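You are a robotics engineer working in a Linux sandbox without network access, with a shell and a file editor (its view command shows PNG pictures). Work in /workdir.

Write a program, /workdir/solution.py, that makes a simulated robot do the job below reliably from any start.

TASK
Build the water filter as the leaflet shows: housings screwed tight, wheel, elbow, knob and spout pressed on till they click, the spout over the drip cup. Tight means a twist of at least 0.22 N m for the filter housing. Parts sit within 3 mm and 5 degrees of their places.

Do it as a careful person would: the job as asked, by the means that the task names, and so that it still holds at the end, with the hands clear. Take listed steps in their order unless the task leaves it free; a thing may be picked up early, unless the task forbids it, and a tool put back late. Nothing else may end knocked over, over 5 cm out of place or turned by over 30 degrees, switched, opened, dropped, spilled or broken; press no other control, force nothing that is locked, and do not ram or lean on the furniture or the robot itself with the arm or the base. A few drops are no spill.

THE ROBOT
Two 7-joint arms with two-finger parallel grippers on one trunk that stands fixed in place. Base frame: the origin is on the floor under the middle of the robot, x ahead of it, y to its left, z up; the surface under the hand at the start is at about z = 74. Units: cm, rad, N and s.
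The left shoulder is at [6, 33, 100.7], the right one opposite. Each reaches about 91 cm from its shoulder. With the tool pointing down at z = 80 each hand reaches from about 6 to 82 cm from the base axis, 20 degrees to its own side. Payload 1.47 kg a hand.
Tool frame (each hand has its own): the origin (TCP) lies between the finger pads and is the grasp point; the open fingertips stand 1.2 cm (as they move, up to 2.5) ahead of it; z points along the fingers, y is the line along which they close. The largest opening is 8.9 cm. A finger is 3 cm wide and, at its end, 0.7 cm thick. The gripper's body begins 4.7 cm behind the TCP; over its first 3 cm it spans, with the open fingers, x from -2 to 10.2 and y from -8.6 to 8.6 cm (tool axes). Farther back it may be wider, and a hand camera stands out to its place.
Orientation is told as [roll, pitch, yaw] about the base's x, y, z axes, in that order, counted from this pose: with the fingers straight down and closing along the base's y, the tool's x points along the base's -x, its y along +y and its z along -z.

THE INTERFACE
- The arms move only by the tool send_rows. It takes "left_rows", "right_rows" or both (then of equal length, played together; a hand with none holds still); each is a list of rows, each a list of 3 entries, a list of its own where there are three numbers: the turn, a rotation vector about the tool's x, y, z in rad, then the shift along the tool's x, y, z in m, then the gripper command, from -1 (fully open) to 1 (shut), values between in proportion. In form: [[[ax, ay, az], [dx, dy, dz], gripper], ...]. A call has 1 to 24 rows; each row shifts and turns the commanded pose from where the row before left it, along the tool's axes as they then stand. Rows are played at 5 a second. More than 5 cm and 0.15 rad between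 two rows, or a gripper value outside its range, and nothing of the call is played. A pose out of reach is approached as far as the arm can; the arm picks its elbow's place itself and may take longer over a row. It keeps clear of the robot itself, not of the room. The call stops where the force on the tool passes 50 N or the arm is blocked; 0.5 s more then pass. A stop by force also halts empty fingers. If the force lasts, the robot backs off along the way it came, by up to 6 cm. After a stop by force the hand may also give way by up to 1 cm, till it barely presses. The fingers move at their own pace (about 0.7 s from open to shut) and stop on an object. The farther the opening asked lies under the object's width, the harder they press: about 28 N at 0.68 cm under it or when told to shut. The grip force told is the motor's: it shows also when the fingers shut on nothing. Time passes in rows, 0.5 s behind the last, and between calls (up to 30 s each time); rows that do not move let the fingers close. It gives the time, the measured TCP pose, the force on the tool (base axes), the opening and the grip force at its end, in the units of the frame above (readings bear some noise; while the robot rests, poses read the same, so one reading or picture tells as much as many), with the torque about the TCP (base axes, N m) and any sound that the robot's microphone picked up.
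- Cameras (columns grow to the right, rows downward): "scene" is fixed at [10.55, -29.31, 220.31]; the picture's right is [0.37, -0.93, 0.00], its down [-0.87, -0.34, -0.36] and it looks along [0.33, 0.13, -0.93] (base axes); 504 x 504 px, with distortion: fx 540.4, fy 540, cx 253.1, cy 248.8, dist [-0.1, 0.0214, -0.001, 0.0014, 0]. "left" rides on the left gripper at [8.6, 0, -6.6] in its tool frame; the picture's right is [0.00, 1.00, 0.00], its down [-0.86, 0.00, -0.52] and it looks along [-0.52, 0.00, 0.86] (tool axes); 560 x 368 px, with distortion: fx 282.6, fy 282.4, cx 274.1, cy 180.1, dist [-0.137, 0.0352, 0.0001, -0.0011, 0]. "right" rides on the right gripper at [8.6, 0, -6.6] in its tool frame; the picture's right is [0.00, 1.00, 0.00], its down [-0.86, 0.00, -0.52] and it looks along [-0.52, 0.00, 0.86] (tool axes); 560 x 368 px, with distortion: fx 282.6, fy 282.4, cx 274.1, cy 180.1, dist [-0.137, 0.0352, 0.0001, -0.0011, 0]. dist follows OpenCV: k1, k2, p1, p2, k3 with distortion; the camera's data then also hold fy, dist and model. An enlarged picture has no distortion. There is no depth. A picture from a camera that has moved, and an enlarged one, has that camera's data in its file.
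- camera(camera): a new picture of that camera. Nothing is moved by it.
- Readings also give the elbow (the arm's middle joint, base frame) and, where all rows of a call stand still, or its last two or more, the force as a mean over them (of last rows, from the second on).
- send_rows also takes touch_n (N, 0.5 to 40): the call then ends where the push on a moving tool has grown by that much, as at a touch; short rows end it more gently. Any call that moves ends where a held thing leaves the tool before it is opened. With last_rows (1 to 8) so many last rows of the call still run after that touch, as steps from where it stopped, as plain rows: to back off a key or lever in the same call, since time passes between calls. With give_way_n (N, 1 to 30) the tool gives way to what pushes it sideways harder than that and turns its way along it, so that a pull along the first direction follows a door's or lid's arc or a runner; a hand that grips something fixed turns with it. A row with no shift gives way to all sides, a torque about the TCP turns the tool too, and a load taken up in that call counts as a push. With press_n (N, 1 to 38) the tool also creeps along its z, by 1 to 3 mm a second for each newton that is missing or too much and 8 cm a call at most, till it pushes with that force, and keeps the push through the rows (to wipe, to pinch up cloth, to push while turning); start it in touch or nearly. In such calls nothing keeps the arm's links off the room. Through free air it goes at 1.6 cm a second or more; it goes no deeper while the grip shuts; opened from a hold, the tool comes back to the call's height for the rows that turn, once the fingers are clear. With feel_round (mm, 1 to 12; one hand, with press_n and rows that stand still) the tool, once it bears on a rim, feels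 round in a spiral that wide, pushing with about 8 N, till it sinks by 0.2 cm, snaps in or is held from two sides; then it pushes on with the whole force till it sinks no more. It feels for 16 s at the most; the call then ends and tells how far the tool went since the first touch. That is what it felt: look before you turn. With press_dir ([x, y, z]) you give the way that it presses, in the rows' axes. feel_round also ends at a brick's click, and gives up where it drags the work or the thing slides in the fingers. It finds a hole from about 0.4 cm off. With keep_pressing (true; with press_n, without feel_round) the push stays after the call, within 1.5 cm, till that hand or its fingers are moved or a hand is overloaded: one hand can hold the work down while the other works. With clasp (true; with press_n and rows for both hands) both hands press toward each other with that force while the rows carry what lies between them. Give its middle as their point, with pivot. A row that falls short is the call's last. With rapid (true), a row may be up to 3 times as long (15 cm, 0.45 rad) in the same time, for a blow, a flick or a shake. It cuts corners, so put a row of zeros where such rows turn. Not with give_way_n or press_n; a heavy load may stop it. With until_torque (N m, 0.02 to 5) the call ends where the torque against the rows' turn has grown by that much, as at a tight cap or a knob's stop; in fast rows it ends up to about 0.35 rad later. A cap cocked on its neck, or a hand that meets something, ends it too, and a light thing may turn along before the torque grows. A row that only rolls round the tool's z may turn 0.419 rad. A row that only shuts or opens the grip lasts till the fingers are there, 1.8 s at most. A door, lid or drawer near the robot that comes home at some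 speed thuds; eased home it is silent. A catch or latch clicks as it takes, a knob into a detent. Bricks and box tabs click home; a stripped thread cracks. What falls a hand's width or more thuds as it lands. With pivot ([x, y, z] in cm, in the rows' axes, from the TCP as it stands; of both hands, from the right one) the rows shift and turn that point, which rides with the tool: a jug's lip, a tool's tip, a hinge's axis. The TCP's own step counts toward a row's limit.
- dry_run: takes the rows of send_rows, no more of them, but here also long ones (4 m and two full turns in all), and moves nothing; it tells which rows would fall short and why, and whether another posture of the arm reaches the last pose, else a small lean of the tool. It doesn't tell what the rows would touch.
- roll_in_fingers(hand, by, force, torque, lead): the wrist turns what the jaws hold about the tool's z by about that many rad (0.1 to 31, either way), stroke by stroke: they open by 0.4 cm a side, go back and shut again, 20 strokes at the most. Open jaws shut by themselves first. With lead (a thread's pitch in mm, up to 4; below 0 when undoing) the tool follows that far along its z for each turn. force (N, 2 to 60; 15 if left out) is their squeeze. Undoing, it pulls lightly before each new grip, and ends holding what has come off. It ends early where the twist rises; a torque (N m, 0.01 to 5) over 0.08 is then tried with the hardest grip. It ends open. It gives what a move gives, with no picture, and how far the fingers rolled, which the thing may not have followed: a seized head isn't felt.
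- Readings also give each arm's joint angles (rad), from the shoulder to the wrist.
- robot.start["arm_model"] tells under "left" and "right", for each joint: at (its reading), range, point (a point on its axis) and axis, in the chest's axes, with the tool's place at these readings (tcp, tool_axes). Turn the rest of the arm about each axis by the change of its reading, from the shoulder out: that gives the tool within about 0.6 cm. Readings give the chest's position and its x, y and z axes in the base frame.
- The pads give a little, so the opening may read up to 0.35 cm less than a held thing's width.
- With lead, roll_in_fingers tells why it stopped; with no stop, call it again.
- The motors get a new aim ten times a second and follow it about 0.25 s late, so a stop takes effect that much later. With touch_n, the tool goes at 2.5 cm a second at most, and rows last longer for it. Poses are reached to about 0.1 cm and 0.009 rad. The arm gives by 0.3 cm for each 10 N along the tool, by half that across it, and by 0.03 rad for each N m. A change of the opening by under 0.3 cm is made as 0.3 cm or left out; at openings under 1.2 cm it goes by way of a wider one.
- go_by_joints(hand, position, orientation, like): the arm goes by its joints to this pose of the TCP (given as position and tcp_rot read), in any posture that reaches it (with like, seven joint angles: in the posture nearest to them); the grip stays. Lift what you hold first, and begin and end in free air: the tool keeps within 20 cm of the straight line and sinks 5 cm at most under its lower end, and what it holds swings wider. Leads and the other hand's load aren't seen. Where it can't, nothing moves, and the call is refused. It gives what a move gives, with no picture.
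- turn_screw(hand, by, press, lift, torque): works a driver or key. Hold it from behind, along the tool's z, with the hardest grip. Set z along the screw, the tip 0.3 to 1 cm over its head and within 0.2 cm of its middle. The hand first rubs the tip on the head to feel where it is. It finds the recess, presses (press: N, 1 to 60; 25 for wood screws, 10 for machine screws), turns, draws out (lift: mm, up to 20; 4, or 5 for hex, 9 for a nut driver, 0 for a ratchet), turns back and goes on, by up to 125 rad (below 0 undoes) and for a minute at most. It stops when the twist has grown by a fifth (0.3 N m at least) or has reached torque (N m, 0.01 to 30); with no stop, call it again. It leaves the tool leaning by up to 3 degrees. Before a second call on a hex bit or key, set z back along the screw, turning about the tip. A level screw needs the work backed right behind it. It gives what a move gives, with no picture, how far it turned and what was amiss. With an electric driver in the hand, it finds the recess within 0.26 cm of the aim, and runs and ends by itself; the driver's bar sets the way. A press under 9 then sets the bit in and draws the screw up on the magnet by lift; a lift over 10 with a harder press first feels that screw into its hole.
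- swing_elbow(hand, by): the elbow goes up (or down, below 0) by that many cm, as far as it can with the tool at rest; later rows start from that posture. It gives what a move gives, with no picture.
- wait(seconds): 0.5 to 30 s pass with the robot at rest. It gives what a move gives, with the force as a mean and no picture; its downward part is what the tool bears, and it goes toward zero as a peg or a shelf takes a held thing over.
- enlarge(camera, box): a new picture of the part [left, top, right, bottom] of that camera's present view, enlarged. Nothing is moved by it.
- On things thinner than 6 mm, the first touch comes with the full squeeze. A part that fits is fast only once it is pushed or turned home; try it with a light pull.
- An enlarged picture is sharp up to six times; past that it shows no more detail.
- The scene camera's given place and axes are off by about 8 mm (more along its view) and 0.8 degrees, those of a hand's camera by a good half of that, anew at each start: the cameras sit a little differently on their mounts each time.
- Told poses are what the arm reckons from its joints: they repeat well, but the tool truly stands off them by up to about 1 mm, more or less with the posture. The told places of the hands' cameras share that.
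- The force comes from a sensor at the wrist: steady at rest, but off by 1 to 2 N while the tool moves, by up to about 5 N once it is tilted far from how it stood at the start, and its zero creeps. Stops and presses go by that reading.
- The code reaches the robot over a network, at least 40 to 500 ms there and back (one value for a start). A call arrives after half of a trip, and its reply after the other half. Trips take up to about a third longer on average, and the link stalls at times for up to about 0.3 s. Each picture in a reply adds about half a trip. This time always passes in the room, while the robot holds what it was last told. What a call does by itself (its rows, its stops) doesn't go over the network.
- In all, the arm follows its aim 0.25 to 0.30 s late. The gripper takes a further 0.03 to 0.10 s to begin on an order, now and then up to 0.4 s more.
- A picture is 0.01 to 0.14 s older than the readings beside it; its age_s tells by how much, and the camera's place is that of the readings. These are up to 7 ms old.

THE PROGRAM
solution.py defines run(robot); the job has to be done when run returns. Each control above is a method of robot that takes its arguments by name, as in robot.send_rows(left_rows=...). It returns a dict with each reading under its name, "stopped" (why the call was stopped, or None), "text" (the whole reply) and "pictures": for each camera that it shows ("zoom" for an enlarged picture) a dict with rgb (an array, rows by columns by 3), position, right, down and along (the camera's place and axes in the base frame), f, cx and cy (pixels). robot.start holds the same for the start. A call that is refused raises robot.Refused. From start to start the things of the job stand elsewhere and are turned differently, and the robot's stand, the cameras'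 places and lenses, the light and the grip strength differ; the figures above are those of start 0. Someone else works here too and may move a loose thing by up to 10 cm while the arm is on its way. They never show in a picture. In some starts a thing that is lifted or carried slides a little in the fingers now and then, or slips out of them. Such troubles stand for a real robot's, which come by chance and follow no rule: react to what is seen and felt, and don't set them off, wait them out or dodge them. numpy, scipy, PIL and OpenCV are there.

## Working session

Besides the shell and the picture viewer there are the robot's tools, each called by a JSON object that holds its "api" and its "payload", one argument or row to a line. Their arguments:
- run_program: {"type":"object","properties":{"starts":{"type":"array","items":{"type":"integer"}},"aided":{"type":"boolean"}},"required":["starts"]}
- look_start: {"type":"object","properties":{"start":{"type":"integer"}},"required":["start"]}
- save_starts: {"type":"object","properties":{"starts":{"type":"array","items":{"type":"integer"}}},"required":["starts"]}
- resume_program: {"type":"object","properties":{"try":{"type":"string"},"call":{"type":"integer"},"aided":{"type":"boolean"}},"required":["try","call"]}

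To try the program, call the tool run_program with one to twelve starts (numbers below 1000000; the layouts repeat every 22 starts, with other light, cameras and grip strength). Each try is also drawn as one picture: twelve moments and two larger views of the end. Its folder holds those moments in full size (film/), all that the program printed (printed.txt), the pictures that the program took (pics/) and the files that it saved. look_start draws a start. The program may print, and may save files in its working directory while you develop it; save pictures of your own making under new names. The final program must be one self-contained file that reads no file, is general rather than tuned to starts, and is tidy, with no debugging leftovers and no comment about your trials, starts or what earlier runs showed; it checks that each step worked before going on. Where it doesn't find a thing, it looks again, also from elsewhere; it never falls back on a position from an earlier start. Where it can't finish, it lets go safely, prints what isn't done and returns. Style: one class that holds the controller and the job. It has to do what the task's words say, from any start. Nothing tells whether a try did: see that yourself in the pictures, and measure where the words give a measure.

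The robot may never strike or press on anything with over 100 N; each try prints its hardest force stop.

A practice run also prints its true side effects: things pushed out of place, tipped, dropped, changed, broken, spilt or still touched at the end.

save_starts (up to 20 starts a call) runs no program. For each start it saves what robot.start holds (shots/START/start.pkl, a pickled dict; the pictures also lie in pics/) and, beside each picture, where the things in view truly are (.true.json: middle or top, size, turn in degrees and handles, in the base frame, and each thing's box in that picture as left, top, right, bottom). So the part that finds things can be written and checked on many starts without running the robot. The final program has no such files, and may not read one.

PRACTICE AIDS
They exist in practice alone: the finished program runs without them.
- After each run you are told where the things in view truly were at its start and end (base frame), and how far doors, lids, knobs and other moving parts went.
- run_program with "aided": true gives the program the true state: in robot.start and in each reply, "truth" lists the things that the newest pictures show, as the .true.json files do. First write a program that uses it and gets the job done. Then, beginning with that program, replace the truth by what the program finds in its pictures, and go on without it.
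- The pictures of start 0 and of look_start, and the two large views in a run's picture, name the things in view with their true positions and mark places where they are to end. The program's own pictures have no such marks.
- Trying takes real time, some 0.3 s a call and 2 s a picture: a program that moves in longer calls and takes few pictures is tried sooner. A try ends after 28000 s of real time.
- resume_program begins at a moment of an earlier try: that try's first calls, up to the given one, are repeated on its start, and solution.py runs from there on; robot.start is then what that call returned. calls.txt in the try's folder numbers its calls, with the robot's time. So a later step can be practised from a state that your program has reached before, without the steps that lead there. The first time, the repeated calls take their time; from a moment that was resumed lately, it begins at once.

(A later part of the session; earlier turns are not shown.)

```bash
cd /workdir && cat src/c_vision.py
```

```text
# ---------------------------------------------------------------- pictures

def camera_of(picture):
    axes = np.column_stack([picture["right"], picture["down"], picture["along"]])
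    return pose(picture["position"], Rotation.from_matrix(axes).as_matrix())


def tones_of(rgb):
    return np.log(np.float32(rgb) + 8) @ np.float32([[1 / 3, 1, -0.5], [1 / 3, 0, 1], [1 / 3, -1, -0.5]])


def lens_of(picture, tool):
    """A hand camera: its told place, its error there, and how like each colour its pixel values are."""
    tones = tones_of(picture["rgb"][::3, ::3].reshape(-1, 3))
    wood = np.median(tones[tones[:, 1] > np.percentile(tones[:, 1], 90) - 0.25], 0)
    tones = tones_of(np.indices((64, 64, 64)).reshape(3, -1).T * 4 + 1.5) - wood
    likeness = [np.exp(-0.5 * np.square((tones - mean) / deviation).sum(1)) for mean, deviation in COLOURS.values()]
    return SimpleNamespace(told=inverse(tool) @ camera_of(picture), error=np.zeros(6),
                           likeness=np.uint8(255 * np.column_stack(likeness)))


def view_of(picture, lens, tool, gap):
    """A picture with its told camera pose, its edge field and the part that the fingers leave clear."""
    logs = np.log(cv2.GaussianBlur(picture["rgb"].astype(np.float32), (0, 0), 1.0) + 25)
    gx, gy = (cv2.Sobel(logs, cv2.CV_32F, dx, 1 - dx, scale=1 / 8) for dx in (1, 0))
    xx, xy, yy = ((a * b).mean(2) for a, b in ((gx, gx), (gx, gy), (gy, gy)))
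    grain = np.float32(2.5 * np.median(xx + yy) + 1e-5)
    view = SimpleNamespace(rgb=cv2.GaussianBlur(picture["rgb"], (0, 0), 0.6), lens=lens, tool=tool, blockers=[],
                           edges=np.dstack([xx - yy, 2 * xy, xx + yy]) / grain, told=camera_of(picture),
                           dist=picture["dist"], focal=np.array([picture["f"], picture["fy"]]),
                           middle=np.array([picture["cx"], picture["cy"]]), clear=np.ones(logs.shape[:2], np.uint8))
    view.clear = clear_of(view, [(shape_of(fingers(gap)), tool)])
    return view


def clear_of(view, placed):
    """The view's mask of clear pixels, less those that the placed shapes cover."""
    covered = np.zeros_like(view.clear)
    for shape, frame in placed:
        for solid in shape.solids:
            outline = pixels_of(view, carry(frame, skin(shape_of([solid]), solid.half.max() / 2)))
            outline = outline[np.abs(outline).max(1) < 2000].round().astype(np.int32)
            if len(outline):
                cv2.fillConvexPoly(covered, cv2.convexHull(outline), 1)
    return view.clear & cv2.erode(1 - covered, np.ones((7, 7)), borderValue=0)


def colours_at(view, pixels):
    """How like each of the colours the picture is at the pixels, from 0 to 255."""
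    red, green, blue = np.moveaxis(sample(view.rgb, pixels).astype(np.int32) >> 2, -1, 0)
    return view.lens.likeness.take(red << 12 | green << 6 | blue, axis=0)


def camera_in(view):
    """Where the camera truly was, by what is known of its lens's place on the hand."""
    return view.told @ twisted(view.lens.error)


def pixels_of(view, points, camera=None):
    """Where points show in a view; those that it cannot show are put far outside it."""
    local = carry(inverse(camera_in(view) if camera is None else camera), points)
    x, y = np.moveaxis(local[..., :2] / local[..., 2:].clip(1e-3), -1, 0).clip(-50, 50)
    r2 = x * x + y * y
    k1, k2, p1, p2, _ = view.dist
    gain = 1 + r2 * (k1 + k2 * r2)
    bent = np.stack([x * gain + 2 * p1 * x * y + p2 * (r2 + 2 * x * x),
                     y * gain + 2 * p2 * x * y + p1 * (r2 + 2 * y * y)], -1)
    return np.where((r2 < 2.5)[..., None], bent * view.focal + view.middle, -1e4)


def sample(image, pixels):
    grid = pixels.astype(np.float32)
    return cv2.remap(image, grid if grid.ndim == 3 else grid[None], None, cv2.INTER_LINEAR)


def unblocked(view, points):
    """Which points lie in the picture, with neither the fingers nor a known thing before them."""
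    if not len(points):
        return np.zeros(0, bool)
    free = sample(view.clear, pixels_of(view, points))[0] > 0
    eye, middle = camera_in(view)[:3, 3], points.mean(0)
    sight = eye + np.linspace(0, 1, 30)[:, None] * (middle - eye)
    for shape, frame in view.blockers:
        back = inverse(frame)
        if distance_to(shape, carry(back, sight)).min() < np.linalg.norm(points - middle, axis=1).max() + 1:
            free &= ~hidden(shape, carry(back, points), carry(back, eye), -0.08)
    return free


def visible_edges(view, shape, frame, spacing):
    """The shape's edges that this view should show: points, pixels and picture normals."""
    eye = carry(inverse(frame), camera_in(view)[:3, 3])
    if spacing not in shape.creases:
        shape.creases[spacing] = creases(shape, spacing)
    points, tangents = (np.vstack(pair) for pair in zip(shape.creases[spacing], limbs(shape, eye, spacing)))
    shown = ~hidden(shape, points, eye)
    points, tangents = carry(frame, points[shown]), tangents[shown] @ frame[:3, :3].T
    pixels = pixels_of(view, points)
    ahead = pixels_of(view, points + 0.01 * tangents) - pixels
    shown = unblocked(view, points)
    return points[shown], pixels[shown], unit(ahead[shown])[:, ::-1] * [1, -1]


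def edge_strength(view, pixels, normals):
    """Contrast across the normals, and all contrast, in units of the picture's grain."""
    field = sample(view.edges, pixels)
    nx, ny = normals[:, :1], normals[:, 1:]
    return field[..., 0] * (nx * nx - ny * ny) + field[..., 1] * 2 * nx * ny, field[..., 2]


def edge_agreement(view, pixels, normals):
    across, total = edge_strength(view, pixels, normals)
    return across / (total + 3)


def nudged(frame, twist, pivot):
    """The frame after a shift twist[:3] and a turn twist[3:] about the pivot."""
    return pose(pivot + twist[:3], turn(twist[3:])) @ pose(-pivot) @ frame


def fit_edges(views, shape, frame, freedoms, reach, spacing=0.25, lenses=()):
    """Moves a pose till the shape's edges lie on those in the views.

    freedoms are twists about the shape's middle, each as long as the pose may be off that way;
    reach is how far edges are sought. The places of the given lenses on their hands are fitted too.
    Returns the pose and the share of edge points that found an edge.
    """
    freedoms = np.reshape(freedoms, (-1, 6))
    start, pivot = frame, carry(frame, shape.frames[:, :3, 3].mean(0))
    own, play = len(freedoms), np.array([0.45] * 3 + [0.007] * 3)
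    values = np.concatenate([np.zeros(own), *(lens.error / play for lens in lenses)])
    for width in reach * np.array([1, 0.5, 0.25, 0.12]):
        rows, offsets, strengths, scales = [], [], [], []
        for view in views:
            points, pixels, normals = visible_edges(view, shape, frame, spacing)
            if len(points) < 5:
                continue
            scale = view.focal[0] / np.linalg.norm(points - camera_in(view)[:3, 3], axis=1).mean()
            moved = [pixels_of(view, carry(nudged(np.eye(4), 1e-3 * twist, pivot), points)) for twist in freedoms]
            moved += [pixels_of(view, points, camera_in(view) @ twisted(1e-3 * twist)) if lens is view.lens else pixels
                      for lens in lenses for twist in np.diag(play)]
            rows.append(np.stack([((m - pixels) * normals).sum(1) for m in moved], 1) * 1e3 / scale)
            steps = np.linspace(-1, 1, 41) * max(2.5 * width * scale, 4)
            across = edge_strength(view, pixels[:, None] + steps[:, None] * normals[:, None], normals)[0]
            before, peak, after = across[:, :-2], across[:, 1:-1], across[:, 2:]
            fine = 0.5 * (before - after) / np.minimum(before - 2 * peak + after, -1e-6)
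            offsets.append((steps[1:-1] + fine.clip(-1, 1) * (steps[1] - steps[0])) / scale)
            strengths.append(np.where((peak > before) & (peak >= after), peak.clip(0) / (peak.clip(0) + 8), 0))
            scales.append(np.full((len(points), 1), max(width, 0.7 / scale, 0.03)))
        if not rows:
            return start, 0.0
        rows, offsets, strengths, scales = (np.vstack(v) for v in (rows, offsets, strengths, scales))
        change = np.zeros_like(values)
        for _ in range(6):
            weights = strengths * np.exp(-0.5 * ((offsets - (rows @ change)[:, None]) / scales) ** 2)
            found = weights.max(1)
            goal = (weights ** 2 * offsets).sum(1) / ((weights ** 2).sum(1) + 1e-9)
            trust = found / (found + 0.25) / scales[:, 0] ** 2 * spacing / 2
            change = np.linalg.solve(rows.T @ (rows * trust[:, None]) + np.eye(len(values)),
                                     rows.T @ (goal * trust) - values)
        values += change
        frame = nudged(start, values[:own] @ freedoms, pivot)
        for lens, error in zip(lenses, values[own:].reshape(-1, 6)):
            lens.error = error * play
    return frame, found.mean()


def freedoms_of(shifts=(), turns=()):
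    return [np.r_[s, 0, 0, 0] for s in shifts] + [np.r_[0, 0, 0, t] for t in turns]


# ---------------------------------------------------------------- finding things

MAP_LOW, MAP_CELL, MAP_SIZE = np.array([22.0, -72.0]), 0.4, (211, 341)
MAP_INDICES = np.moveaxis(np.indices(MAP_SIZE), 0, -1)
MAP = MAP_LOW + MAP_CELL * MAP_INDICES
FLOOR_LOW, FLOOR_CELL, FLOOR_SIZE = np.array([-30.0, -90.0]), 0.25, np.array([560, 720])


def cells_of(points):
    cells = ((points[..., :2] - FLOOR_LOW) / FLOOR_CELL).astype(int).clip(0, FLOOR_SIZE - 1)
    return cells[..., 0], cells[..., 1]


def from_above(view, height):
    """Where the map's cells show in the view, at a height over the table, and how steeply."""
    knots = np.insert(MAP[::5, ::5], 2, TABLE + height, -1)
    found = np.dstack([pixels_of(view, knots), unit(camera_in(view)[:3, 3] - knots)[..., 2]])
    found = sample(np.float32(found), MAP_INDICES[..., ::-1] / 5)
    return found[..., :2], found[..., 2]


def map_cells(points):
    cells = np.round((points[..., :2] - MAP_LOW) / MAP_CELL).astype(int).clip(0, np.subtract(MAP_SIZE, 1))
    return cells[..., 0], cells[..., 1]


def unexplained(view, things, room):
    """The view's mask of pixels that show neither fingers, nor known things, nor the room."""
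    rows, columns = view.clear.shape
    pixels = np.moveaxis(np.mgrid[2:columns:4, 2:rows:4], 0, -1).swapaxes(0, 1)
    rays = cv2.undistortPoints(((pixels - view.middle) / view.focal).reshape(-1, 1, 2), np.eye(3), np.array(view.dist))
    camera = camera_in(view)
    rays = np.insert(rays.reshape(pixels.shape), 2, 1, -1) @ camera[:3, :3].T
    open_table = room[map_cells(camera[:3, 3] + rays * (TABLE - camera[2, 3]) / rays[..., 2:].clip(None, -0.01))] == 0
    open_table = cv2.resize(np.uint8(open_table), (columns, rows), interpolation=cv2.INTER_NEAREST)
    return open_table & clear_of(view, [(thing.kind.shape, thing.frame) for thing in things])


def colour_maps(views, things, room):
    """A function that gives, for a height, the views' mean likeness of each map cell to each colour."""
    masks = [unexplained(view, things, cv2.erode(room, square(7))) for view in views]

    @cache
    def maps_at(height):
        total, weights = 0, 0.15
        for view, mask in zip(views, masks):
            pixels, steepness = from_above(view, height)
            weight = sample(mask, pixels) * steepness ** 3
            total, weights = total + colours_at(view, pixels) * weight[..., None], weights + weight
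        return np.moveaxis(total / weights[..., None], -1, 0).astype(np.uint8, order="C")
    return maps_at


def template_of(kind, rest):
    """Points on a resting thing's top and underside, and points round it, with colours and weights."""
    points = carry(rest, kind.shape.skin)
    order = np.argsort(points[:, 2])
    low = points[:, :2].min(0) - 2
    cells = np.round((points[:, :2] - low) / 0.25).astype(int)
    top, bottom = np.full((2, *cells.max(0) + 9), -1)
    top[tuple(cells[order].T)], bottom[tuple(cells[order[::-1]].T)] = order, order[::-1]
    inside, outside = (0.25 * cv2.distanceTransform(np.uint8(mask), cv2.DIST_L2, 3) for mask in (top >= 0, top < 0))
    shuffled, core = np.random.default_rng(0).permutation, inside >= min(0.45, inside.max())
    own = shuffled(np.r_[top[core], top[core], bottom[core]])[:int(14 + 1.2 * core.sum() ** 0.5)]
    around = low + 0.25 * shuffled(np.argwhere((outside > 0.7) & (outside < 1.3)))[:len(own)]
    return (np.vstack([points[own], np.c_[around, points[own, 2]]]), np.tile(kind.shape.tints[own], 2),
            np.repeat([1, -0.7], len(own)) / len(own))


def is_round(kind, frame):
    return kind.symmetry > 2 and abs(frame[2, 2]) > 0.99


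def proposals(maps_at, kind, allowed):
    """For each spot where the colours fit a kind of thing, best first: its cell and likely poses."""
    scores, poses = [], []
    for rest in kind.rests + kind.raised:
        points, tints, weights = template_of(kind, rest)
        middle = points[weights > 0].mean(0) * [1, 1, 0]
        sector = 2 * np.pi / (kind.symmetry if rest[2, 2] > 0.99 else 1)
        step = np.clip(2.6 / np.ptp(points, axis=0).max(), 0.07, 0.4)
        for yaw in [0] if is_round(kind, rest) else np.arange(0, sector, step):
            placing = yawed((0, 0, 0), yaw) @ pose(-middle)
            corners = 60 - np.round(carry(placing, points)[:, :2] / MAP_CELL).astype(int)
            score = np.zeros(np.add(MAP_SIZE, 120), np.float32)
            for (x, y), height, tint, weight in zip(corners, points[:, 2], tints, np.float32(weights)):
                score[x:x + MAP_SIZE[0], y:y + MAP_SIZE[1]] += maps_at(round(height))[tint] * weight
            scores.append(np.uint8(score[60:-60, 60:-60].clip(0)))
            poses.append(placing @ rest)
    scores = np.array(scores)
    best = cv2.blur(np.float32(scores.max(0)), (2, 2))
    peaks = np.argwhere((best == cv2.dilate(best, square(3))) & allowed & (best > 10))
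    for x, y in sorted(peaks, key=lambda cell: -best[tuple(cell)]):
        chosen = []
        for index in np.argsort(-scores[:, max(x - 1, 0):x + 2, max(y - 1, 0):y + 2].max((1, 2)).astype(int)):
            frame = shifted(poses[index], (*MAP[x, y], TABLE))
            if is_round(kind, frame) or len(chosen) < 8 and all(np.abs(frame - other).max() > 0.55 for other in chosen):
                chosen.append(frame)
        yield (x, y), chosen


def agreement(views, kind, frame):
    """How well the views bear out a thing at this pose, by its colours and its edges, from 0 to 1."""
    scores, weights = [], []
    for view in views:
        _, pixels, normals = visible_edges(view, kind.shape, frame, 0.3)
        eye, points = carry(inverse(frame), camera_in(view)[:3, 3]), kind.shape.skin[:200 + len(kind.shape.skin) // 50]
        shown = np.flatnonzero(~hidden(kind.shape, points, eye) & unblocked(view, carry(frame, points)))
        if len(pixels) > 8 and len(shown) > 5:
            likeness = colours_at(view, pixels_of(view, carry(frame, points[shown])))[0]
            likeness = likeness[np.arange(len(shown)), kind.shape.tints[shown]]
            near = pixels[:, None] + np.array([-1, 0, 1])[:, None] * normals[:, None]
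            scores.append([likeness.mean() / 255, edge_agreement(view, near, normals).max(1).mean()])
            weights.append(len(pixels) / np.linalg.norm(eye))
    colour, edges = np.average(scores, 0, weights) if scores else (0, 0)
    return min(colour / 0.35, 1) * edges


def best_views(views, frame, kind, count=3):
    """The views that show most of a thing, from nearest and from unlike sides."""
    points = carry(frame, kind.shape.skin[:30])
    sights = np.array([view.told[:3, 3] for view in views]) - points[0]
    worth = np.array([unblocked(view, points).mean() ** 2 for view in views]) / np.linalg.norm(sights, axis=1)
    chosen = []
    while len(chosen) < count and worth.max() > 0:
        chosen.append(views[worth.argmax()])
        worth *= (np.linalg.norm(unit(sights) - unit(sights[worth.argmax()]), axis=1) / 0.6).clip(0, 1) ** 0.7
    return chosen


def square(size):
    return np.ones((2 * round(size / MAP_CELL / 2) + 1,) * 2, np.uint8)


def bare_table(views, things=()):
    """Which map cells some view shows as wood, and which ones the things hide in all views."""
    wood, framed, seen = np.zeros((3, *MAP_SIZE), bool)
    for view in views:
        pixels, steepness = from_above(view, 0)
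        clear = clear_of(view, [(thing.kind.shape, thing.frame) for thing in things])
        shown = (sample(view.clear, pixels) > 0) & (steepness > 0.45)
        wood |= shown & (colours_at(view, pixels)[..., 0] > 70)
        framed, seen = framed | shown, seen | shown & (sample(clear, pixels) > 0)
    return cv2.morphologyEx(np.uint8(wood), cv2.MORPH_OPEN, square(0.8)) > 0, framed & ~seen


def room_of(wood):
    """Heights over the table of the walls and of the leaflets that lean in front of the back wall."""
    broad = cv2.morphologyEx(np.uint8(wood), cv2.MORPH_OPEN, square(3)) > 0
    x, y = np.moveaxis(MAP, -1, 0)
    right = np.percentile(np.where(broad, y, 0).min(1)[broad.any(1)], 25)
    back = np.percentile(np.where(broad, x, 0).max(0)[broad.any(0)], 85)
    walls = (y < right) | (x > back)
    covered = cv2.morphologyEx(np.uint8(~wood & ~walls & (x > back - 24)), cv2.MORPH_OPEN, square(13)) > 0
    depth = np.cumsum(covered, 0) * MAP_CELL
    return np.where(walls, 130, np.where(depth > 0, (1 + 2.5 * depth).clip(None, 30), 0)).astype(np.float32)


def searched(views, kind, frame, shifts, turns):
    """The pose, among these small changes of it, at which the thing's edges are best borne out; and how well."""
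    pivot = carry(frame, kind.middle)
    scores, count = np.zeros((len(turns), len(shifts))) - 0.3 * np.linalg.norm(shifts, axis=1), 20
    for view in views:
        points, pixels, normals = visible_edges(view, kind.shape, frame, kind.shape.half.max() ** 0.5 / 4)
        if len(points) > 8:
            moves = pixels_of(view, points.mean(0) + shifts) - pixels_of(view, points.mean(0))
            count += len(points)
            for index, twist in enumerate(turns):
                turned = pixels_of(view, carry(nudged(np.eye(4), np.r_[0, 0, 0, twist], pivot), points))
                scores[index] += edge_agreement(view, turned[:, None] + moves, normals).sum(0)
    index, shift = np.unravel_index(scores.argmax(), scores.shape)
    return nudged(frame, np.r_[shifts[shift], turns[index]], pivot), scores.max() / count


def grid_of(reach, step, first=X, second=Y):
    steps = np.arange(-round(reach / step), round(reach / step) + 1) * step
    return np.array([a * first + b * second for a in steps for b in steps if np.hypot(a, b) < reach + step / 2])


def settled(views, kind, frames, reach):
    """The pose, near one of these, at which a thing rests in the views; and how well they bear it out."""
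    views, shifts = best_views(views, frames[0], kind), grid_of(reach, 0.25)
    step = min(0.8 / np.ptp(kind.shape.skin[:200], axis=0).max(), 0.14)
    rough = [searched(views, kind, frame, shifts, np.outer([0] if is_round(kind, frame) else range(-2, 3), Z * step))
             for frame in frames]
    fits = []
    for frame, _ in sorted(rough, key=lambda pair: -pair[1])[:2]:
        freedoms = freedoms_of([0.3 * X, 0.3 * Y], [] if is_round(kind, frame) else [Z * step])
        frame = fit_edges(views, kind.shape, frame, freedoms, 0.25, kind.shape.half.max() ** 0.5 / 6)[0]
        fits.append((frame, agreement(views, kind, frame)))
    return max(fits, key=lambda pair: pair[1] + 0.03 * (is_upright(pair[0]) and pair[0][2, 3] > TABLE + 0.5))


def footprints(things, margin):
    """The map cells that the things stand over, or within the margin of."""
    covered = np.zeros(MAP_SIZE, np.uint8)
    for thing in things:
        covered[map_cells(carry(thing.frame, thing.kind.shape.skin))] = 1
    return cv2.dilate(covered, square(2 * margin)) > 0


SURE, LIKELY = 0.5, 0.28


def find(views, maps_at, kind, count, allowed):
    """The likely places of things of a kind, the surest first; the search ends once count are sure."""
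    tried, taken = [], ~allowed
    for cell, frames in proposals(maps_at, kind, allowed):
        if taken[cell]:
            continue
        tried.append(thing_at(kind, *settled(views, kind, frames, 1.25)))
        if tried[-1].score > SURE:
            taken = taken | footprints(tried[-1:], 1.2)
        if sum(thing.score > SURE for thing in tried) == count or len(tried) == 25:
            break
    return sorted((thing for thing in tried if thing.score > LIKELY), key=lambda thing: -thing.score)


def overlaps(thing, things):
    """Whether a thing would stand in the same place as one of the others."""
    points = carry(thing.frame, thing.kind.shape.skin[:200])
    return any(np.mean(distance_to(other.kind.shape, carry(inverse(other.frame), points)) < 0.3) > 0.25 for other in things)


def top_of(thing):
    points = carry(thing.frame, thing.kind.shape.skin)
    return points[np.argmax(points[:, 2] - 0.1 * np.linalg.norm(points - middle_of(thing), axis=1))]


def spot_on(thing):
    return thing_at(SPOT, pose(top_of(thing) + 0.3 * Z))


def middle_of(thing):
    return carry(thing.frame, thing.kind.middle)


def spread(frames, points):
    return points @ frames[:, :3, :3].swapaxes(1, 2) + frames[:, None, :3, 3]


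# ---------------------------------------------------------------- finding what has fallen

def outlines_of(kind, random):
    """For many lines of sight, some edge points with their tangents and some face points that show along it."""
    sights, rows = unit(random.normal(size=(400, 3))), []
    rims = creases(kind.shape, 0.15)
    for eye in kind.middle + 30 * sights:
        points, tangents = (np.vstack(pair) for pair in zip(rims, limbs(kind.shape, eye, 0.15)))
        edges = np.flatnonzero(~hidden(kind.shape, points, eye))
        edges = edges[np.linspace(0, len(edges) - 1, 36).astype(int)]
        faces = np.resize(np.flatnonzero(~hidden(kind.shape, kind.shape.skin[:150], eye)), 12)
        rows.append((np.vstack([points[edges], kind.shape.skin[faces]]), tangents[edges], kind.shape.tints[faces]))
    return sights, *(np.array(column) for column in zip(*rows))


def novelty_of(view):
    """For each pixel: the edge there unless it is a known thing's, how far the view is free, and if the edge counts."""
    known, depth = np.zeros_like(view.clear), np.where(view.clear, 200, 0).astype(np.float32)
    blockers, camera = view.blockers, camera_in(view)
    for shape, frame in blockers:
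        points = carry(frame, shape.skin)
        pixels = pixels_of(view, points).round().astype(int)
        shown = ((pixels >= 0) & (pixels < known.shape[::-1])).all(1)
        np.minimum.at(depth, tuple(pixels[shown].T[::-1]), np.float32((points[shown] - camera[:3, 3]) @ camera[:3, 2]))
        if shown.any():
            known[tuple(visible_edges(view, shape, frame, 0.1)[1].astype(int).T[::-1])] = 1
    fresh = 1 - cv2.dilate(known, np.ones((4, 4)))
    edges = view.edges[..., :2] / (view.edges[..., 2:] + 3) * fresh[..., None]
    return edges, cv2.morphologyEx(depth, cv2.MORPH_OPEN, np.ones((4, 4))), fresh


def evidence(view, field, outlines, frames):
    """How much a view speaks for a thing at each of many poses, by its colours and the unexplained edges."""
    sights, points, tangents, tints = outlines
    frames = inverse(camera_in(view)) @ frames
    nearest = (-frames[:, None, :3, 3] @ frames[:, :3, :3] @ sights.T)[:, 0].argmax(1)
    points, tangents = spread(frames, points[nearest]), tangents[nearest] @ frames[:, :3, :3].swapaxes(1, 2)
    pixels, count = pixels_of(view, points, np.eye(4)), tangents.shape[1]
    straight, slanted, depth, fresh = np.moveaxis(sample(field, pixels), -1, 0)
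    shown = points[..., 2] < depth + 0.5
    along = tangents[..., :2] - tangents[..., 2:] * points[:, :count, :2] / points[:, :count, 2:]
    x, y = along[..., 0], along[..., 1]
    edges = (straight[:, :count] * (y * y - x * x) - slanted[:, :count] * 2 * x * y) / (x * x + y * y + 1e-6)
    colours = np.take_along_axis(colours_at(view, pixels[:, count:]), tints[nearest][..., None], -1)[..., 0]
    return (((edges - 0.1 * fresh[:, :count]) * shown[:, :count]).mean(1)
            + 0.4 * (((colours / 110).clip(0, 1) - 0.6) * shown[:, count:]).mean(1))


def jostled(frames, middle, shift, angle, random):
    """The poses after random shifts, and turns about their middles, of about that size."""
    turned = frames.copy()
    turned[:, :3, :3] = Rotation.from_rotvec(random.normal(size=(len(frames), 3)) * angle).as_matrix() @ frames[:, :3, :3]
    turned[:, :3, 3] += (frames - turned)[:, :3, :3] @ middle + random.normal(size=(len(frames), 3)) * shift
    return turned


def best_fit(views, kind, frames):
    """The pose that the views bear out best, fitted freely from each of these; and how well."""
    freedoms = freedoms_of(0.3 * np.eye(3), 0.1 * np.eye(3))
    fits = [fit_edges(views, kind.shape, frame, freedoms, 0.3, 0.15)[0] for frame in frames]
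    frame, score = max(((frame, agreement(views, kind, frame)) for frame in fits), key=lambda pair: pair[1])
    twins = frame @ kind.twins
    return twins[twins[:, 2, 2].round(3).argmax()], score


def laid_flat(thing):
    """The thing at rest on the table, if it is found nearly so."""
    for rest in thing.kind.rests:
        for twin in thing.frame @ thing.kind.twins:
            tilt = np.cross(twin[:3, :3] @ rest[2, :3], Z)
            level = nudged(twin, np.r_[0, 0, 0, tilt], middle_of(thing))
            if twin[2, :3] @ rest[2, :3] > 0.985 and abs(level[2, 3] - TABLE - rest[2, 3]) < 0.4:
                level[2, 3] = TABLE + rest[2, 3]
                return thing_at(thing.kind, level, thing.score)
    return thing


def fallen_poses(kind, heights, point, reach, count, random):
    """Random poses round a point in which a thing would rest on these heights, lying flat or leaning."""
    rests = np.array([*kind.rests, *(pose(axes=turn(np.radians(tilt))) for tilt in (UPRIGHT, UPRIGHT, SIDE, OVER))])
    frames = turns_of(72)[random.integers(72, size=count)] @ rests[random.integers(len(rests), size=count)]
    frames = jostled(frames, kind.middle, 0, random.choice([0, 0.15, 0.35, 0.7], (count, 1)), random)
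    away = unit(random.normal(size=(count, 3)) * (1, 1, 0)) * reach * random.random((count, 1)) ** 0.7
    frames[:, :3, 3] = point + away - frames[:, :3, :3] @ kind.middle
    points = spread(frames, kind.shape.skin[:50])
    frames[:, 2, 3] += np.sort(heights[cells_of(points)] - points[..., 2], 1)[np.arange(count), -random.choice([1, 1, 3, 6], count)]
    return frames


def find_fallen(views, kind, heights, point, reach):
    """The likeliest pose near a point of a thing that may lie anyhow, on anything."""
    random = np.random.default_rng(0)
    outlines, novelties = outlines_of(kind, random), [novelty_of(view) for view in views]
    size = np.linalg.norm(kind.shape.skin[:200] - kind.middle, axis=1).mean()

    def scores_of(frames, blur):
        fields = [np.dstack([cv2.GaussianBlur(edges, (0, 0), blur) * (1 + blur / 5), depth, fresh]) for edges, depth, fresh in novelties]
        return np.concatenate([sum(evidence(view, field, outlines, some) for view, field in zip(views, fields))
                               for some in np.array_split(frames, len(frames) // 2000 + 1)])

    frames = fallen_poses(kind, heights, point, reach, 150000, random)
    points = spread(frames, kind.shape.skin[:5]).reshape(-1, 500, 3)
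    likeness = sum(colours_at(view, pixels_of(view, points)).reshape(len(frames), 5, -1)[:, range(5), kind.shape.tints[:5]].clip(0, 90).sum(1)
                   for view in views)
    frames = frames[np.argsort(-(likeness * random.uniform(0.6, 1, len(frames))))[:30000]]
    scores = scores_of(frames, 3.0)
    for keep, step, blur in ((1000, 0.4, 3.0), (500, 0.3, 2.5), (250, 0.25, 2.0), (120, 0.2, 1.5), (80, 0.15, 1.0), (50, 0.1, 0.7), (40, 0.07, 0.7)):
        frames = frames[np.argsort(-scores)[:keep]]
        tries = np.array([frames, *(jostled(frames, kind.middle, step, step / size, random) for _ in range(4000 // keep + 6))])
        scores = scores_of(tries.reshape(-1, 4, 4), blur).reshape(-1, keep)
        frames, scores = tries[scores.argmax(0), range(keep)], scores.max(0)
    starts = []
    for frame in frames[np.argsort(-scores)]:
        if len(starts) < 5 and all(np.abs(frame - other)[:, 2:].max() > 0.4 for other in starts):
            starts.append(frame)
    return thing_at(kind, *best_fit(views, kind, starts), flat=False)
```

```bash
cd /workdir && cat src/d_planning.py src/e_robot.py
```

```text
# ---------------------------------------------------------------- arms

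LEVERS = np.array([60, 60, 45, 45, 25, 25, 12])
BALL_POINTS = unit(np.array([X, -X, Y, -Y, -Z, X - Z, -X - Z, Y - Z, -Y - Z]))


def arm_of(start, hand):
    """An arm's joints as twists in the base frame, and balls that cover its links."""
    model = start["arm_model"][hand]
    chest = pose(start["chest position"], np.transpose(start["chest axes"]))
    points, axes = carry(chest, model["point"]), unit(np.array(model["axis"]) @ chest[:3, :3].T)
    twists = np.zeros((7, 4, 4))
    twists[:, :3, :3], twists[:, :3, 3] = np.cross(np.eye(3), axes[:, None]), np.cross(points, axes)
    tool = chest @ pose(model["tcp"], Rotation.from_matrix(np.transpose(model["tool_axes"])).as_matrix())
    side = 1 if hand == "left" else -1
    shoulder, elbow, wrist, flange = points[[1, 3, 5, 6]]
    fore, out = axes[4] * np.sign(axes[4] @ (wrist - elbow)), side * axes
    runs = [(2, (shoulder + points[2]) / 2, points[2], 6.0, 3), (3, elbow, elbow + 7.5 * out[3], 5.2, 2),
            (3, elbow + 7 * out[3], wrist - 20 * fore, 5.2, 3), (3, wrist - 16 * fore, wrist - 13 * fore, 5.0, 2),
            (4, wrist - 13 * fore + 2 * out[5], wrist + 6 * out[5], 4.5, 4), (5, wrist, wrist + 3 * out[5], 4.8, 2),
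            (5, flange - 11 * tool[:3, 2], flange, 4.6, 3)]
    link, middle, radius = (np.array(column) for column in zip(*(
        (link, middle, radius) for link, a, b, radius, count in runs for middle in np.linspace(a, b, count))))
    return SimpleNamespace(side=side, shoulder=shoulder, rest=np.array(model["at"]), twists=twists, tool=tool,
                           limits=np.transpose(model["range"]) + [[0.1], [-0.1]], points=points, axes=axes,
                           link=link, middle=middle, radius=radius)


def link_motions(arm, joints):
    """How each link has moved from the arm's rest, for a list of postures."""
    change = (np.atleast_2d(joints) - arm.rest)[..., None, None]
    motions = np.eye(4) + np.sin(change) * arm.twists + (1 - np.cos(change)) * (arm.twists @ arm.twists)
    for index in range(1, 7):
        motions[:, index] = motions[:, index - 1] @ motions[:, index]
    return motions


def tools_at(arm, joints):
    return link_motions(arm, joints)[:, 6] @ arm.tool


def arm_points(arm, joints):
    motions = link_motions(arm, joints)[:, arm.link]
    middles = (motions[..., :3, :3] @ arm.middle[..., None])[..., 0] + motions[..., :3, 3]
    return (middles[:, :, None] + arm.radius[:, None, None] * BALL_POINTS).reshape(len(middles), -1, 3)


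def solve_joints(arm, tools, joints, swivel=None, rounds=12):
    """Postures near the given ones that reach the tool poses, and whether they do.

    With swivel, the third joint is drawn to that angle and the last one may wrap round.
    """
    joints = np.array(np.broadcast_to(joints, (len(tools), 7)))
    low, high = arm.limits.copy()
    if swivel is not None:
        low[6], high[6] = -np.inf, np.inf
    for count in range(rounds):
        motions = link_motions(arm, joints)
        reached = motions[:, 6] @ arm.tool
        axes = (motions[..., :3, :3] @ arm.axes[..., None])[..., 0]
        points = (motions[..., :3, :3] @ arm.points[..., None])[..., 0] + motions[..., :3, 3]
        jacobian = np.concatenate([np.cross(axes, reached[:, None, :3, 3] - points) / 30, axes], -1)
        twist = Rotation.from_matrix(tools[:, :3, :3] @ reached[:, :3, :3].swapaxes(1, 2)).as_rotvec()
        error = np.c_[(tools[:, :3, 3] - reached[:, :3, 3]) / 30, twist]
        step = np.zeros_like(joints)
        if swivel is not None and count < rounds - 5:
            step[:, 2] = swivel - joints[:, 2]
        wanted = error[..., None] - jacobian.swapaxes(1, 2) @ step[..., None]
        step += (jacobian @ np.linalg.solve(jacobian.swapaxes(1, 2) @ jacobian + 1e-3 * np.eye(6), wanted))[..., 0]
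        joints = (joints + step / np.abs(step / 0.5).max(1, keepdims=True).clip(1)).clip(low, high)
    joints[:, 6] = (joints[:, 6] + np.pi) % (2 * np.pi) - np.pi
    return joints, (np.linalg.norm(error, axis=1) < 0.003) & (np.abs(joints[:, 6]) <= arm.limits[1, 6] + 1e-6)


def first_guess(arm, tools):
    """Rough postures with the elbow up, from which the tool poses can be solved."""
    away = tools[:, :3, 3] - 22 * tools[:, :3, 2] - arm.shoulder
    stretch = np.linalg.norm(away, axis=1) / 70
    joints = np.zeros((len(tools), 7))
    joints[:, 0] = -arm.side * np.arctan2(away[:, 1], away[:, 0])
    joints[:, 1], joints[:, 3], joints[:, 5] = 1.6 * stretch - 0.8, 3.2 - 2.2 * stretch, 1.2
    relative = tools_at(arm, joints)[:, :3, :3].swapaxes(1, 2) @ tools[:, :3, :3]
    sense = np.sign(arm.axes[6] @ arm.tool[:3, 2])
    joints[:, 6] = sense * np.arctan2(relative[:, 1, 0] - relative[:, 0, 1], relative[:, 0, 0] + relative[:, 1, 1])
    return joints


# ---------------------------------------------------------------- room to move

MARGINS = np.array([0.15, 0.5, 1.0, 2.0])
BLOCKED = 1000.0


def relief_of(ground, things):
    """The height of all that stands on each cell of the table, widened by each of the margins."""
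    heights = ground.copy()
    for thing in things:
        points = carry(thing.frame, thing.kind.shape.skin)
        np.maximum.at(heights, cells_of(points), points[:, 2].astype(np.float32))
    sizes = 2 * np.round(MARGINS / FLOOR_CELL - 0.15).astype(int) + 1
    return np.dstack([cv2.dilate(heights, cv2.getStructuringElement(cv2.MORPH_ELLIPSE, (n, n))) for n in sizes])


def crowding(relief, points, costs=(BLOCKED, 3.0, 1.0, 0.3), above=0.05):
    """For each set of points, the cost of the margins that it does not keep."""
    return (relief[cells_of(points)] + above > points[..., 2:]).any(-2) @ np.array(costs)


def postures_for(arm, relief, tools, nearby=()):
    """The best posture for each tool pose, and its cost.

    nearby holds lists of poses which the arm must also reach from there, by rows.
    """
    swivels = np.array([0.0, -0.6, 0.6])
    count = len(tools)
    tools, swivel = np.tile(tools, (len(swivels), 1, 1)), np.repeat(swivels, count)
    joints, reached = solve_joints(arm, tools, first_guess(arm, tools), swivel, 18)
    costs = np.where(reached, 0.4 * np.abs(swivel), BLOCKED)
    for others in (None, *nearby):
        live = np.flatnonzero(costs < BLOCKED)
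        if not len(live):
            break
        there = joints[live]
        if others is not None:
            there, reached = solve_joints(arm, others[live % count], there, rounds=6)
            costs[live] += BLOCKED * (~reached | (np.abs(there - joints[live]).max(1) > 0.9))
        strain = 4 * (np.abs(there[:, 3] - 1.7) - 0.95).clip(0) + 2 * (np.abs(there[:, 6]) - 2.6).clip(0)
        costs[live] += (crowding(relief, arm_points(arm, there), (BLOCKED, BLOCKED, 6, 2), 1.0) + strain) / (1 + len(nearby))
    best = costs.reshape(-1, count).argmin(0) * count + np.arange(count)
    return joints[best], np.where(costs[best] < BLOCKED / 4, costs[best], BLOCKED)


def parked(joints):
    """A folded posture in front of the arm's own shoulder."""
    return np.array([-0.1, -0.8, 0.0, 2.55, 0.0, 1.4, np.clip(joints[6], -2.6, 2.6)])


def ways_out(arm, joints):
    """Postures through which a move can leave or reach this one: higher, and nearer the shoulder."""
    tool, home = tools_at(arm, [joints, parked(joints)])
    inward = (home - tool)[:3, 3] * [1, 1, 0]
    tools = np.array([shifted(tool, Z * up + inward * share)
                      for up, share in ((6, 0), (14, 0), (6, 0.15), (14, 0.15), (22, 0.15), (14, 0.4), (24, 0.4))])
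    postures, reached = solve_joints(arm, tools, joints, rounds=8)
    return [joints, *postures[reached], parked(joints)]


def effort(first, second):
    return np.linalg.norm((second - first) * LEVERS, axis=-1)


def best_route(arm, relief, start, goal, carried):
    """The clearest and shortest list of postures from start to goal, after its cost."""
    @cache
    def cost_of(first, second):
        first, second = np.array(first), np.array(second)
        length = effort(first, second)
        steps = np.linspace(first, second, int(length / 2.5) + 2)[1:]
        hand = crowding(relief, spread(tools_at(arm, steps), carried), (BLOCKED, 60, 25, 10), 1.5)
        links = crowding(relief, arm_points(arm, steps), (BLOCKED, 200, 25, 5), 2.0)
        return (length > 0) * (length + 8 + hand.sum() + links.sum())

    routes = [(start, a, b, goal) for a in ways_out(arm, start) for b in ways_out(arm, goal)]
    best = np.inf, None
    for length, index in sorted((effort(np.array(r[:-1]), np.array(r[1:])).sum(), i) for i, r in enumerate(routes)):
        if length > best[0]:
            break
        route = routes[index]
        cost = sum(cost_of(tuple(a), tuple(b)) for a, b in zip(route, route[1:]))
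        if cost < best[0]:
            best = cost, route
    return best


# ---------------------------------------------------------------- choosing grasps

HOVER = 7.0


def way_up(tools):
    """The steepest way by which open jaws can leave what stands between them."""
    return unit(Z - tools[..., :3, 1] * tools[..., 2:3, 1])


def raised(tools, rise):
    tools = tools.copy()
    tools[..., :3, 3] += rise * way_up(tools)
    return tools


def within_reach(arm, tools):
    """A quick test that rules out most tool poses that the arm cannot take."""
    wrists = tools[..., :3, 3] - 22 * tools[..., :3, 2]
    return ((np.abs(tools[..., 2, 1]) < 0.6) & (tools[..., 2, 2] < 0.1) & (arm.side * tools[..., 1, 3] > -CROSSING)
            & (np.linalg.norm(wrists - arm.shoulder, axis=-1) < 73))


def reach_for(arm, relief, frames, grasps, plays, rise):
    """For each grasp, the best of the frames to use it at: its cost, its index and the posture above it.

    The jaws are to have room when open by each of the plays; by a third one only if that can be.
    """
    tools = np.array([frames @ grasp.tool for grasp in grasps])
    costs = BLOCKED * ~within_reach(arm, tools) + 1.5 * (1 + tools[..., 2, 2]) + 3 * np.abs(tools[..., 2, 1])
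    for grasp, row, there in zip(grasps, costs, tools):
        for play, worst in zip(plays, (BLOCKED, BLOCKED, 3.0)):
            live, fingers_at = row < BLOCKED, hand_points(min(grasp.width + play, WIDEST))[:-len(BODY_POINTS)]
            row[live] += crowding(relief, spread(there[live], fingers_at), (worst, 0.8, 0.3, 0.1))
        for share in (0, 0.4, 1):
            live = (row < BLOCKED) & ((share == 0) | (np.abs(there[:, 2, 1]) > 0.1))
            row[live] += crowding(relief, spread(raised(there[live], share * rise), BODY_POINTS), (0, BLOCKED, 3, 0.7), 0.5)
    live, joints = costs < BLOCKED, np.zeros((*costs.shape, 7))
    if live.any():
        joints[live], strain = postures_for(arm, relief, raised(tools[live], rise), [tools[live]])
        costs[live] += strain
    best = costs.argmin(1)
    return costs.min(1), best, joints[np.arange(len(grasps)), best]


def cheapest(moves):
    return min(filter(None, moves), key=lambda move: move.cost, default=None)


def best_move(arms, thing, here, goals=None, there=None, rise=HOVER, most_lean=np.pi):
    """The best way for one hand to take a thing and, with goals, bring it to one of them; or None.

    here and there are the reliefs that hold at both ends.
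    """
    frames, moves = thing.frame @ thing.kind.twins, []
    for hand, arm in arms.items():
        grasps = [grasp for grasp in thing.kind.grasps if grasp.lean <= most_lean and all(
            within_reach(arm, ends @ grasp.tool).any() for ends in (frames, goals) if ends is not None)]
        for batch in (grasps[first:first + 8] for first in range(0, len(grasps), 8)):
            if moves and min(move.cost for move in moves) < batch[0].cost + 2:
                break
            costs, starts, postures = reach_for(arm, here, frames, batch, (0, 1.0, 2.4), HOVER)
            live, ends = np.flatnonzero(costs < BLOCKED), np.zeros(len(batch), int)
            if len(live) and goals is not None:
                leaving, ends[live], _ = reach_for(arm, there, goals, [batch[index] for index in live], (0, 0.7), rise)
                costs[live] += leaving
            moves += [SimpleNamespace(cost=cost + grasp.cost, thing=thing, hand=hand, grasp=grasp, frame=frames[start],
                                      joints=joints, goal=None if goals is None else goals[end])
                      for cost, grasp, start, joints, end in zip(costs, batch, starts, postures, ends) if cost < BLOCKED]
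    return cheapest(moves)


def next_kit(views, room):
    """The kit to the left, if its green pegs show; its tall chrome posts hardly do."""
    green = cv2.blur(colour_maps(views, [], room)(6)[list(COLOURS).index("green")], (2, 2))
    pegs = MAP[(green > 70) & (MAP[..., 1] > 30) & (MAP[..., 0] < 66)]
    if not len(pegs):
        return []
    guess = pose((np.median(pegs[:, 0]), pegs[:, 1].min() + 1, TABLE))
    return [thing_at(NEXT_KIT, *settled(views, NEXT_KIT, [guess], 3.0))]


def ground_of(views, things, room):
    """The heights of the table and of all on it that is not of the kit."""
    wood, hidden_cells = bare_table(views, things)
    explained = wood | hidden_cells | footprints(things, 1.0) | (cv2.dilate(room, square(2)) > 0)
    unknown = cv2.morphologyEx(np.uint8(~explained), cv2.MORPH_OPEN, square(2.5))
    corner = [thing.frame[:2, 3] + (-8, 6) for thing in things if thing.kind is NEXT_KIT] + [(46, 44)]
    heights = np.float32(np.max([room, 11 * unknown * (MAP[..., 0] > 34), 16.5 * (MAP > corner[0]).all(-1)], 0))
    heights[footprints(things, 0.8)] = 0
    rings = [thing.frame[:2, 3] for thing in things if thing.kind is RING and thing.frame[2, 3] > TABLE + 1]
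    if len(rings) > 1:
        first, last = max(product(rings, rings), key=lambda pair: np.linalg.norm(pair[0] - pair[1]))
        along, across = np.moveaxis((MAP - (first + last) / 2) @ turn(Z * heading(last - first))[:2, :2], -1, 0)
        heights[(np.abs(along) < np.linalg.norm(last - first) / 2 + 4) & (np.abs(across) < 1.9)] = 1.2
    return TABLE + on_floor(heights)


def on_floor(heights):
    """A map of heights, spread over the finer cells of the floor."""
    return heights[map_cells(FLOOR_LOW + FLOOR_CELL * (np.moveaxis(np.indices(FLOOR_SIZE), 0, -1) + 0.5))]


def free_places(relief, kind, rest, count):
    """For a few spots on the table, the handiest first: the poses there in which a thing leaves room for the fingers."""
    free = relief[..., 0] < TABLE + 0.1
    free[:cells_of(np.array([TABLE_FRONT, 0]))[0]] = False
    room = FLOOR_CELL * cv2.distanceTransform(np.uint8(free), cv2.DIST_L2, 3)
    frames = turns_of(24) @ shifted(rest, -carry(rest, kind.middle) * (1, 1, 0))
    spots = np.array([(x, y, TABLE) for x in np.arange(34.0, 84) for y in np.arange(-44.0, 44)])
    spare = np.array([room[cells_of(spots[:, None] + points)].min(1) for points in spread(frames, kind.shape.skin[:60])]).T
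    costs = np.linalg.norm((spots[:, :2] - (44, 0)) * (1, 0.7), axis=1) / 6 + 1.5 * (5 - spare.max(1)).clip(0)
    costs[spare.max(1) < 1.8] = np.inf
    places = []
    while len(places) < count and costs.min() < np.inf:
        best = costs.argmin()
        roomy = pose(spots[best]) @ frames[spare[best] > min(spare[best].max() - 0.7, 4)]
        rolls = turns_of(2 if kind.symmetry > 2 and not is_round(kind, rest) else 1)
        places.append(np.vstack([roomy @ roll for roll in rolls]))
        costs[np.linalg.norm(spots - spots[best], axis=1) < 6] = np.inf
    return places


def goals_at(base, seat):
    """The poses in which the fingers may leave a part at its seat."""
    return shifted(base.frame @ seat.frames, Z * seat.drop)


# ---------------------------------------------------------------- the robot and its job

class Failure(Exception):
    """A step did not work; suspect is a thing that may not be as it was thought to be."""

    def __init__(self, text, suspect=None):
        super().__init__(text)
        self.suspect = suspect


class Refusal(Failure):
    """The robot would not do a call."""


class FilterBuilder:
    def __init__(self, robot):
        self.robot, self.state = robot, robot.start
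        self.arms = {hand: arm_of(robot.start, hand) for hand in HANDS}
        self.openings = dict.fromkeys(HANDS, WIDEST)
        self.lenses = {hand: lens_of(robot.start["pictures"][hand], self.tool(hand)) for hand in HANDS}
        self.things, self.filled, self.fast = [], [], []
        self.base = self.room = self.load = self.perch = None
        self.hand = HANDS[0]
        self.ground = np.full(FLOOR_SIZE, 200, np.float32)
        (x0, x1), (y0, y1) = cells_of(np.array([[-30, -48], [78, 50]]))
        self.ground[x0:x1, y0:y1] = TABLE + 16

    # ------------------------------------------------------------ moving

    def call(self, control, **arguments):
        """Uses a control; tells why it stopped, if it did."""
        try:
            self.state = {**self.state, **getattr(self.robot, control)(**arguments)}
        except self.robot.Refused as refusal:
            raise Refusal(f"{control} was refused ({refusal})") from refusal
        if self.heard("pop") and self.load is None and self.fast and self.fast[-1].clicks:
            loosened = self.fast.pop()
            self.set_filled([seat for seat in self.filled if seat is not loosened])
        if self.heard("snap|click") and self.load is not None and self.open_seats()[0].clicks:
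            self.fast.append(self.open_seats()[0])
        return self.state["stopped"]

    def heard(self, sound):
        return re.search(rf"heard:.*\b({sound})", self.state["text"]) is not None

    def tool(self, hand):
        axes = Rotation.from_euler("xyz", self.state[f"{hand}_tcp_rot"]).as_matrix() @ FINGERS_DOWN
        return pose(self.state[f"{hand}_position"], axes)

    def joints(self, hand):
        return np.array(self.state[f"{hand}_joint angles"])

    def gap(self, hand):
        return self.state[f"{hand}_finger_gap"]

    def others(self, *left_out):
        return [thing for thing in self.things if not among(thing, left_out)]

    def relief(self, *left_out):
        return relief_of(self.ground, self.others(self.load, *left_out))

    def send(self, hand, steps, **options):
        """Plays turns and shifts in the tool's axes; tells why they stopped, if they did."""
        grip = float(np.clip(1 - 2 * self.openings[hand] / WIDEST, -1, 1))
        rows = [[[float(a) for a in twist], [float(d) / 100 for d in shift], grip] for twist, shift in steps]
        for first in range(0, len(rows), 24):
            if self.call("send_rows", **{f"{hand}_rows": rows[first:first + 24]}, **options):
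                break
        return self.state["stopped"]

    def pass_through(self, hand, tools, **options):
        """Moves the tool through a close row of poses, the first of which it has."""
        steps = [inverse(first) @ second for first, second in zip(tools, tools[1:])]
        return self.send(hand, [(turn_vector(step[:3, :3]), step[:3, 3]) for step in steps], **options)

    def glide(self, hand, goal, step=2.5, **options):
        """Moves the tool on a straight line."""
        tool = self.tool(hand)
        twist, shift = turn_vector(goal[:3, :3] @ tool[:3, :3].T), (goal - tool)[:3, 3]
        shares = np.linspace(0, 1, int(max(np.linalg.norm(shift) / step, np.linalg.norm(twist) / 0.12)) + 2)
        return self.pass_through(hand, [nudged(tool, share * np.r_[shift, twist], tool[:3, 3]) for share in shares], **options)

    def set_opening(self, hand, opening):
        self.openings[hand] = np.clip(opening, 0, WIDEST)
        self.send(hand, [STILL])

    def travel(self, hand, joints, tool=None):
        """Takes the arm to a posture, clear of all that is known to be in the way."""
        for other in HANDS:
            if other != hand and np.abs(parked(self.joints(other)) - self.joints(other))[:6].max() > 0.1:
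                self.follow(other, parked(self.joints(other)), None)
        self.follow(hand, joints, tool)

    def follow(self, hand, goal, tool):
        arm, carried = self.arms[hand], hand_points(self.gap(hand))[::2]
        self.hand = hand
        if self.load is not None and self.load.hand == hand:
            carried = np.vstack([carried, carry(self.load.in_hand, self.load.kind.shape.skin[:300])])
        cost, route = best_route(arm, self.relief(), self.joints(hand), goal, carried)
        self.note("route" if cost < 400 else "ROUTE", hand, round(cost))
        stops = [stop for a, b in zip(route, route[1:]) if effort(a, b) > 0
                 for stop in np.linspace(a, b, int(np.abs(b - a)[:6].max() / 1.3) + 2)[1:]]
        for stop in stops:
            self.go_to(hand, stop, tool if tool is not None and stop is stops[-1] else tools_at(arm, stop)[0])

    def go_to(self, hand, joints, tool):
        """Takes the arm straight to a posture: by its joints, or by rows where that is refused."""
        angles = Rotation.from_matrix(tool[:3, :3] @ FINGERS_DOWN).as_euler("xyz")
        try:
            self.call("go_by_joints", hand=hand, position=tool[:3, 3].tolist(), orientation=angles.tolist(), like=joints.tolist())
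        except Refusal:
            start = self.joints(hand)
            self.note("by rows", start, joints, tool[:3, 3], angles)
            postures = np.linspace(start, joints, int(max(np.abs(joints - start).sum() / 0.12, effort(start, joints) / 1.5)) + 2)
            self.pass_through(hand, [self.tool(hand), *tools_at(self.arms[hand], postures[1:])])
            self.note("by rows", self.joints(hand))
        if self.state["stopped"] or np.linalg.norm((self.tool(hand) - tool)[:3, 3]) > 2:
            raise Failure(f"the {hand} arm was stopped on its way")

    # ------------------------------------------------------------ looking

    def picture(self, hand):
        """A new view from a hand's camera."""
        self.call("camera", camera=hand)
        if self.load is not None:
            self.load.frame = self.tool(self.load.hand) @ self.load.in_hand
        return view_of(self.state["pictures"][hand], self.lenses[hand], self.tool(hand), self.gap(hand))

    def look_at(self, point, distance, hands=HANDS, earlier=()):
        """A view of the point: from overhead where that can be, and unlike the earlier ones."""
        ways = [Z] + [turn(Z * around) @ turn(Y * lean) @ Z for lean in (0.35, 0.7) for around in EIGHTHS]
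        cameras = np.array([pose(point + distance * way, axes_along(-way, turn(Z * roll) @ Y) @ turn(-0.1 * X))
                            for way in ways for roll in EIGHTHS])
        relief, options = self.relief(), []
        sight = point + (cameras[:, None, :3, 3] - point) * np.linspace(0.2, 1, 25)[:, None]
        costs = 4 * (1 + cameras[:, 2, 2]) + crowding(self.relief()[..., :1] * (len(self.things) > 0), sight, [6.0])
        for view in earlier:
            costs += 4 * (1 - np.linalg.norm(cameras[:, :3, 3] - view.told[:3, 3], axis=1) / (0.6 * distance)).clip(0)
            costs += 1.5 * (cameras[:, :3, 0] @ view.told[:3, 0]).clip(0)
        for hand in hands:
            arm, tools = self.arms[hand], cameras @ inverse(self.lenses[hand].told)
            total = costs + 2 * (1 + tools[:, 2, 2]) + BLOCKED * ((arm.side * tools[:, 1, 3] < -CROSSING) | (tools[:, 0, 3] < 25))
            total += crowding(relief, spread(tools, hand_points(self.gap(hand))[::3]), (0, 0, BLOCKED, 5), 3.0)
            live = np.flatnonzero(total < BLOCKED)
            if len(live):
                joints, strain = postures_for(arm, relief, tools[live])
                total = total[live] + strain + effort(self.joints(hand), joints) / 80
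                options.append((total.min(), hand, joints[total.argmin()], tools[live[total.argmin()]]))
        cost, hand, joints, tool = min(options, key=lambda option: option[0], default=(BLOCKED,) * 4)
        if cost >= BLOCKED and distance < 50:
            return self.look_at(point, distance + 6, hands, earlier)
        if cost >= BLOCKED:
            raise Failure(f"no view of {np.round(point[:2])}")
        self.travel(hand, joints, tool)
        return self.picture(hand)
```

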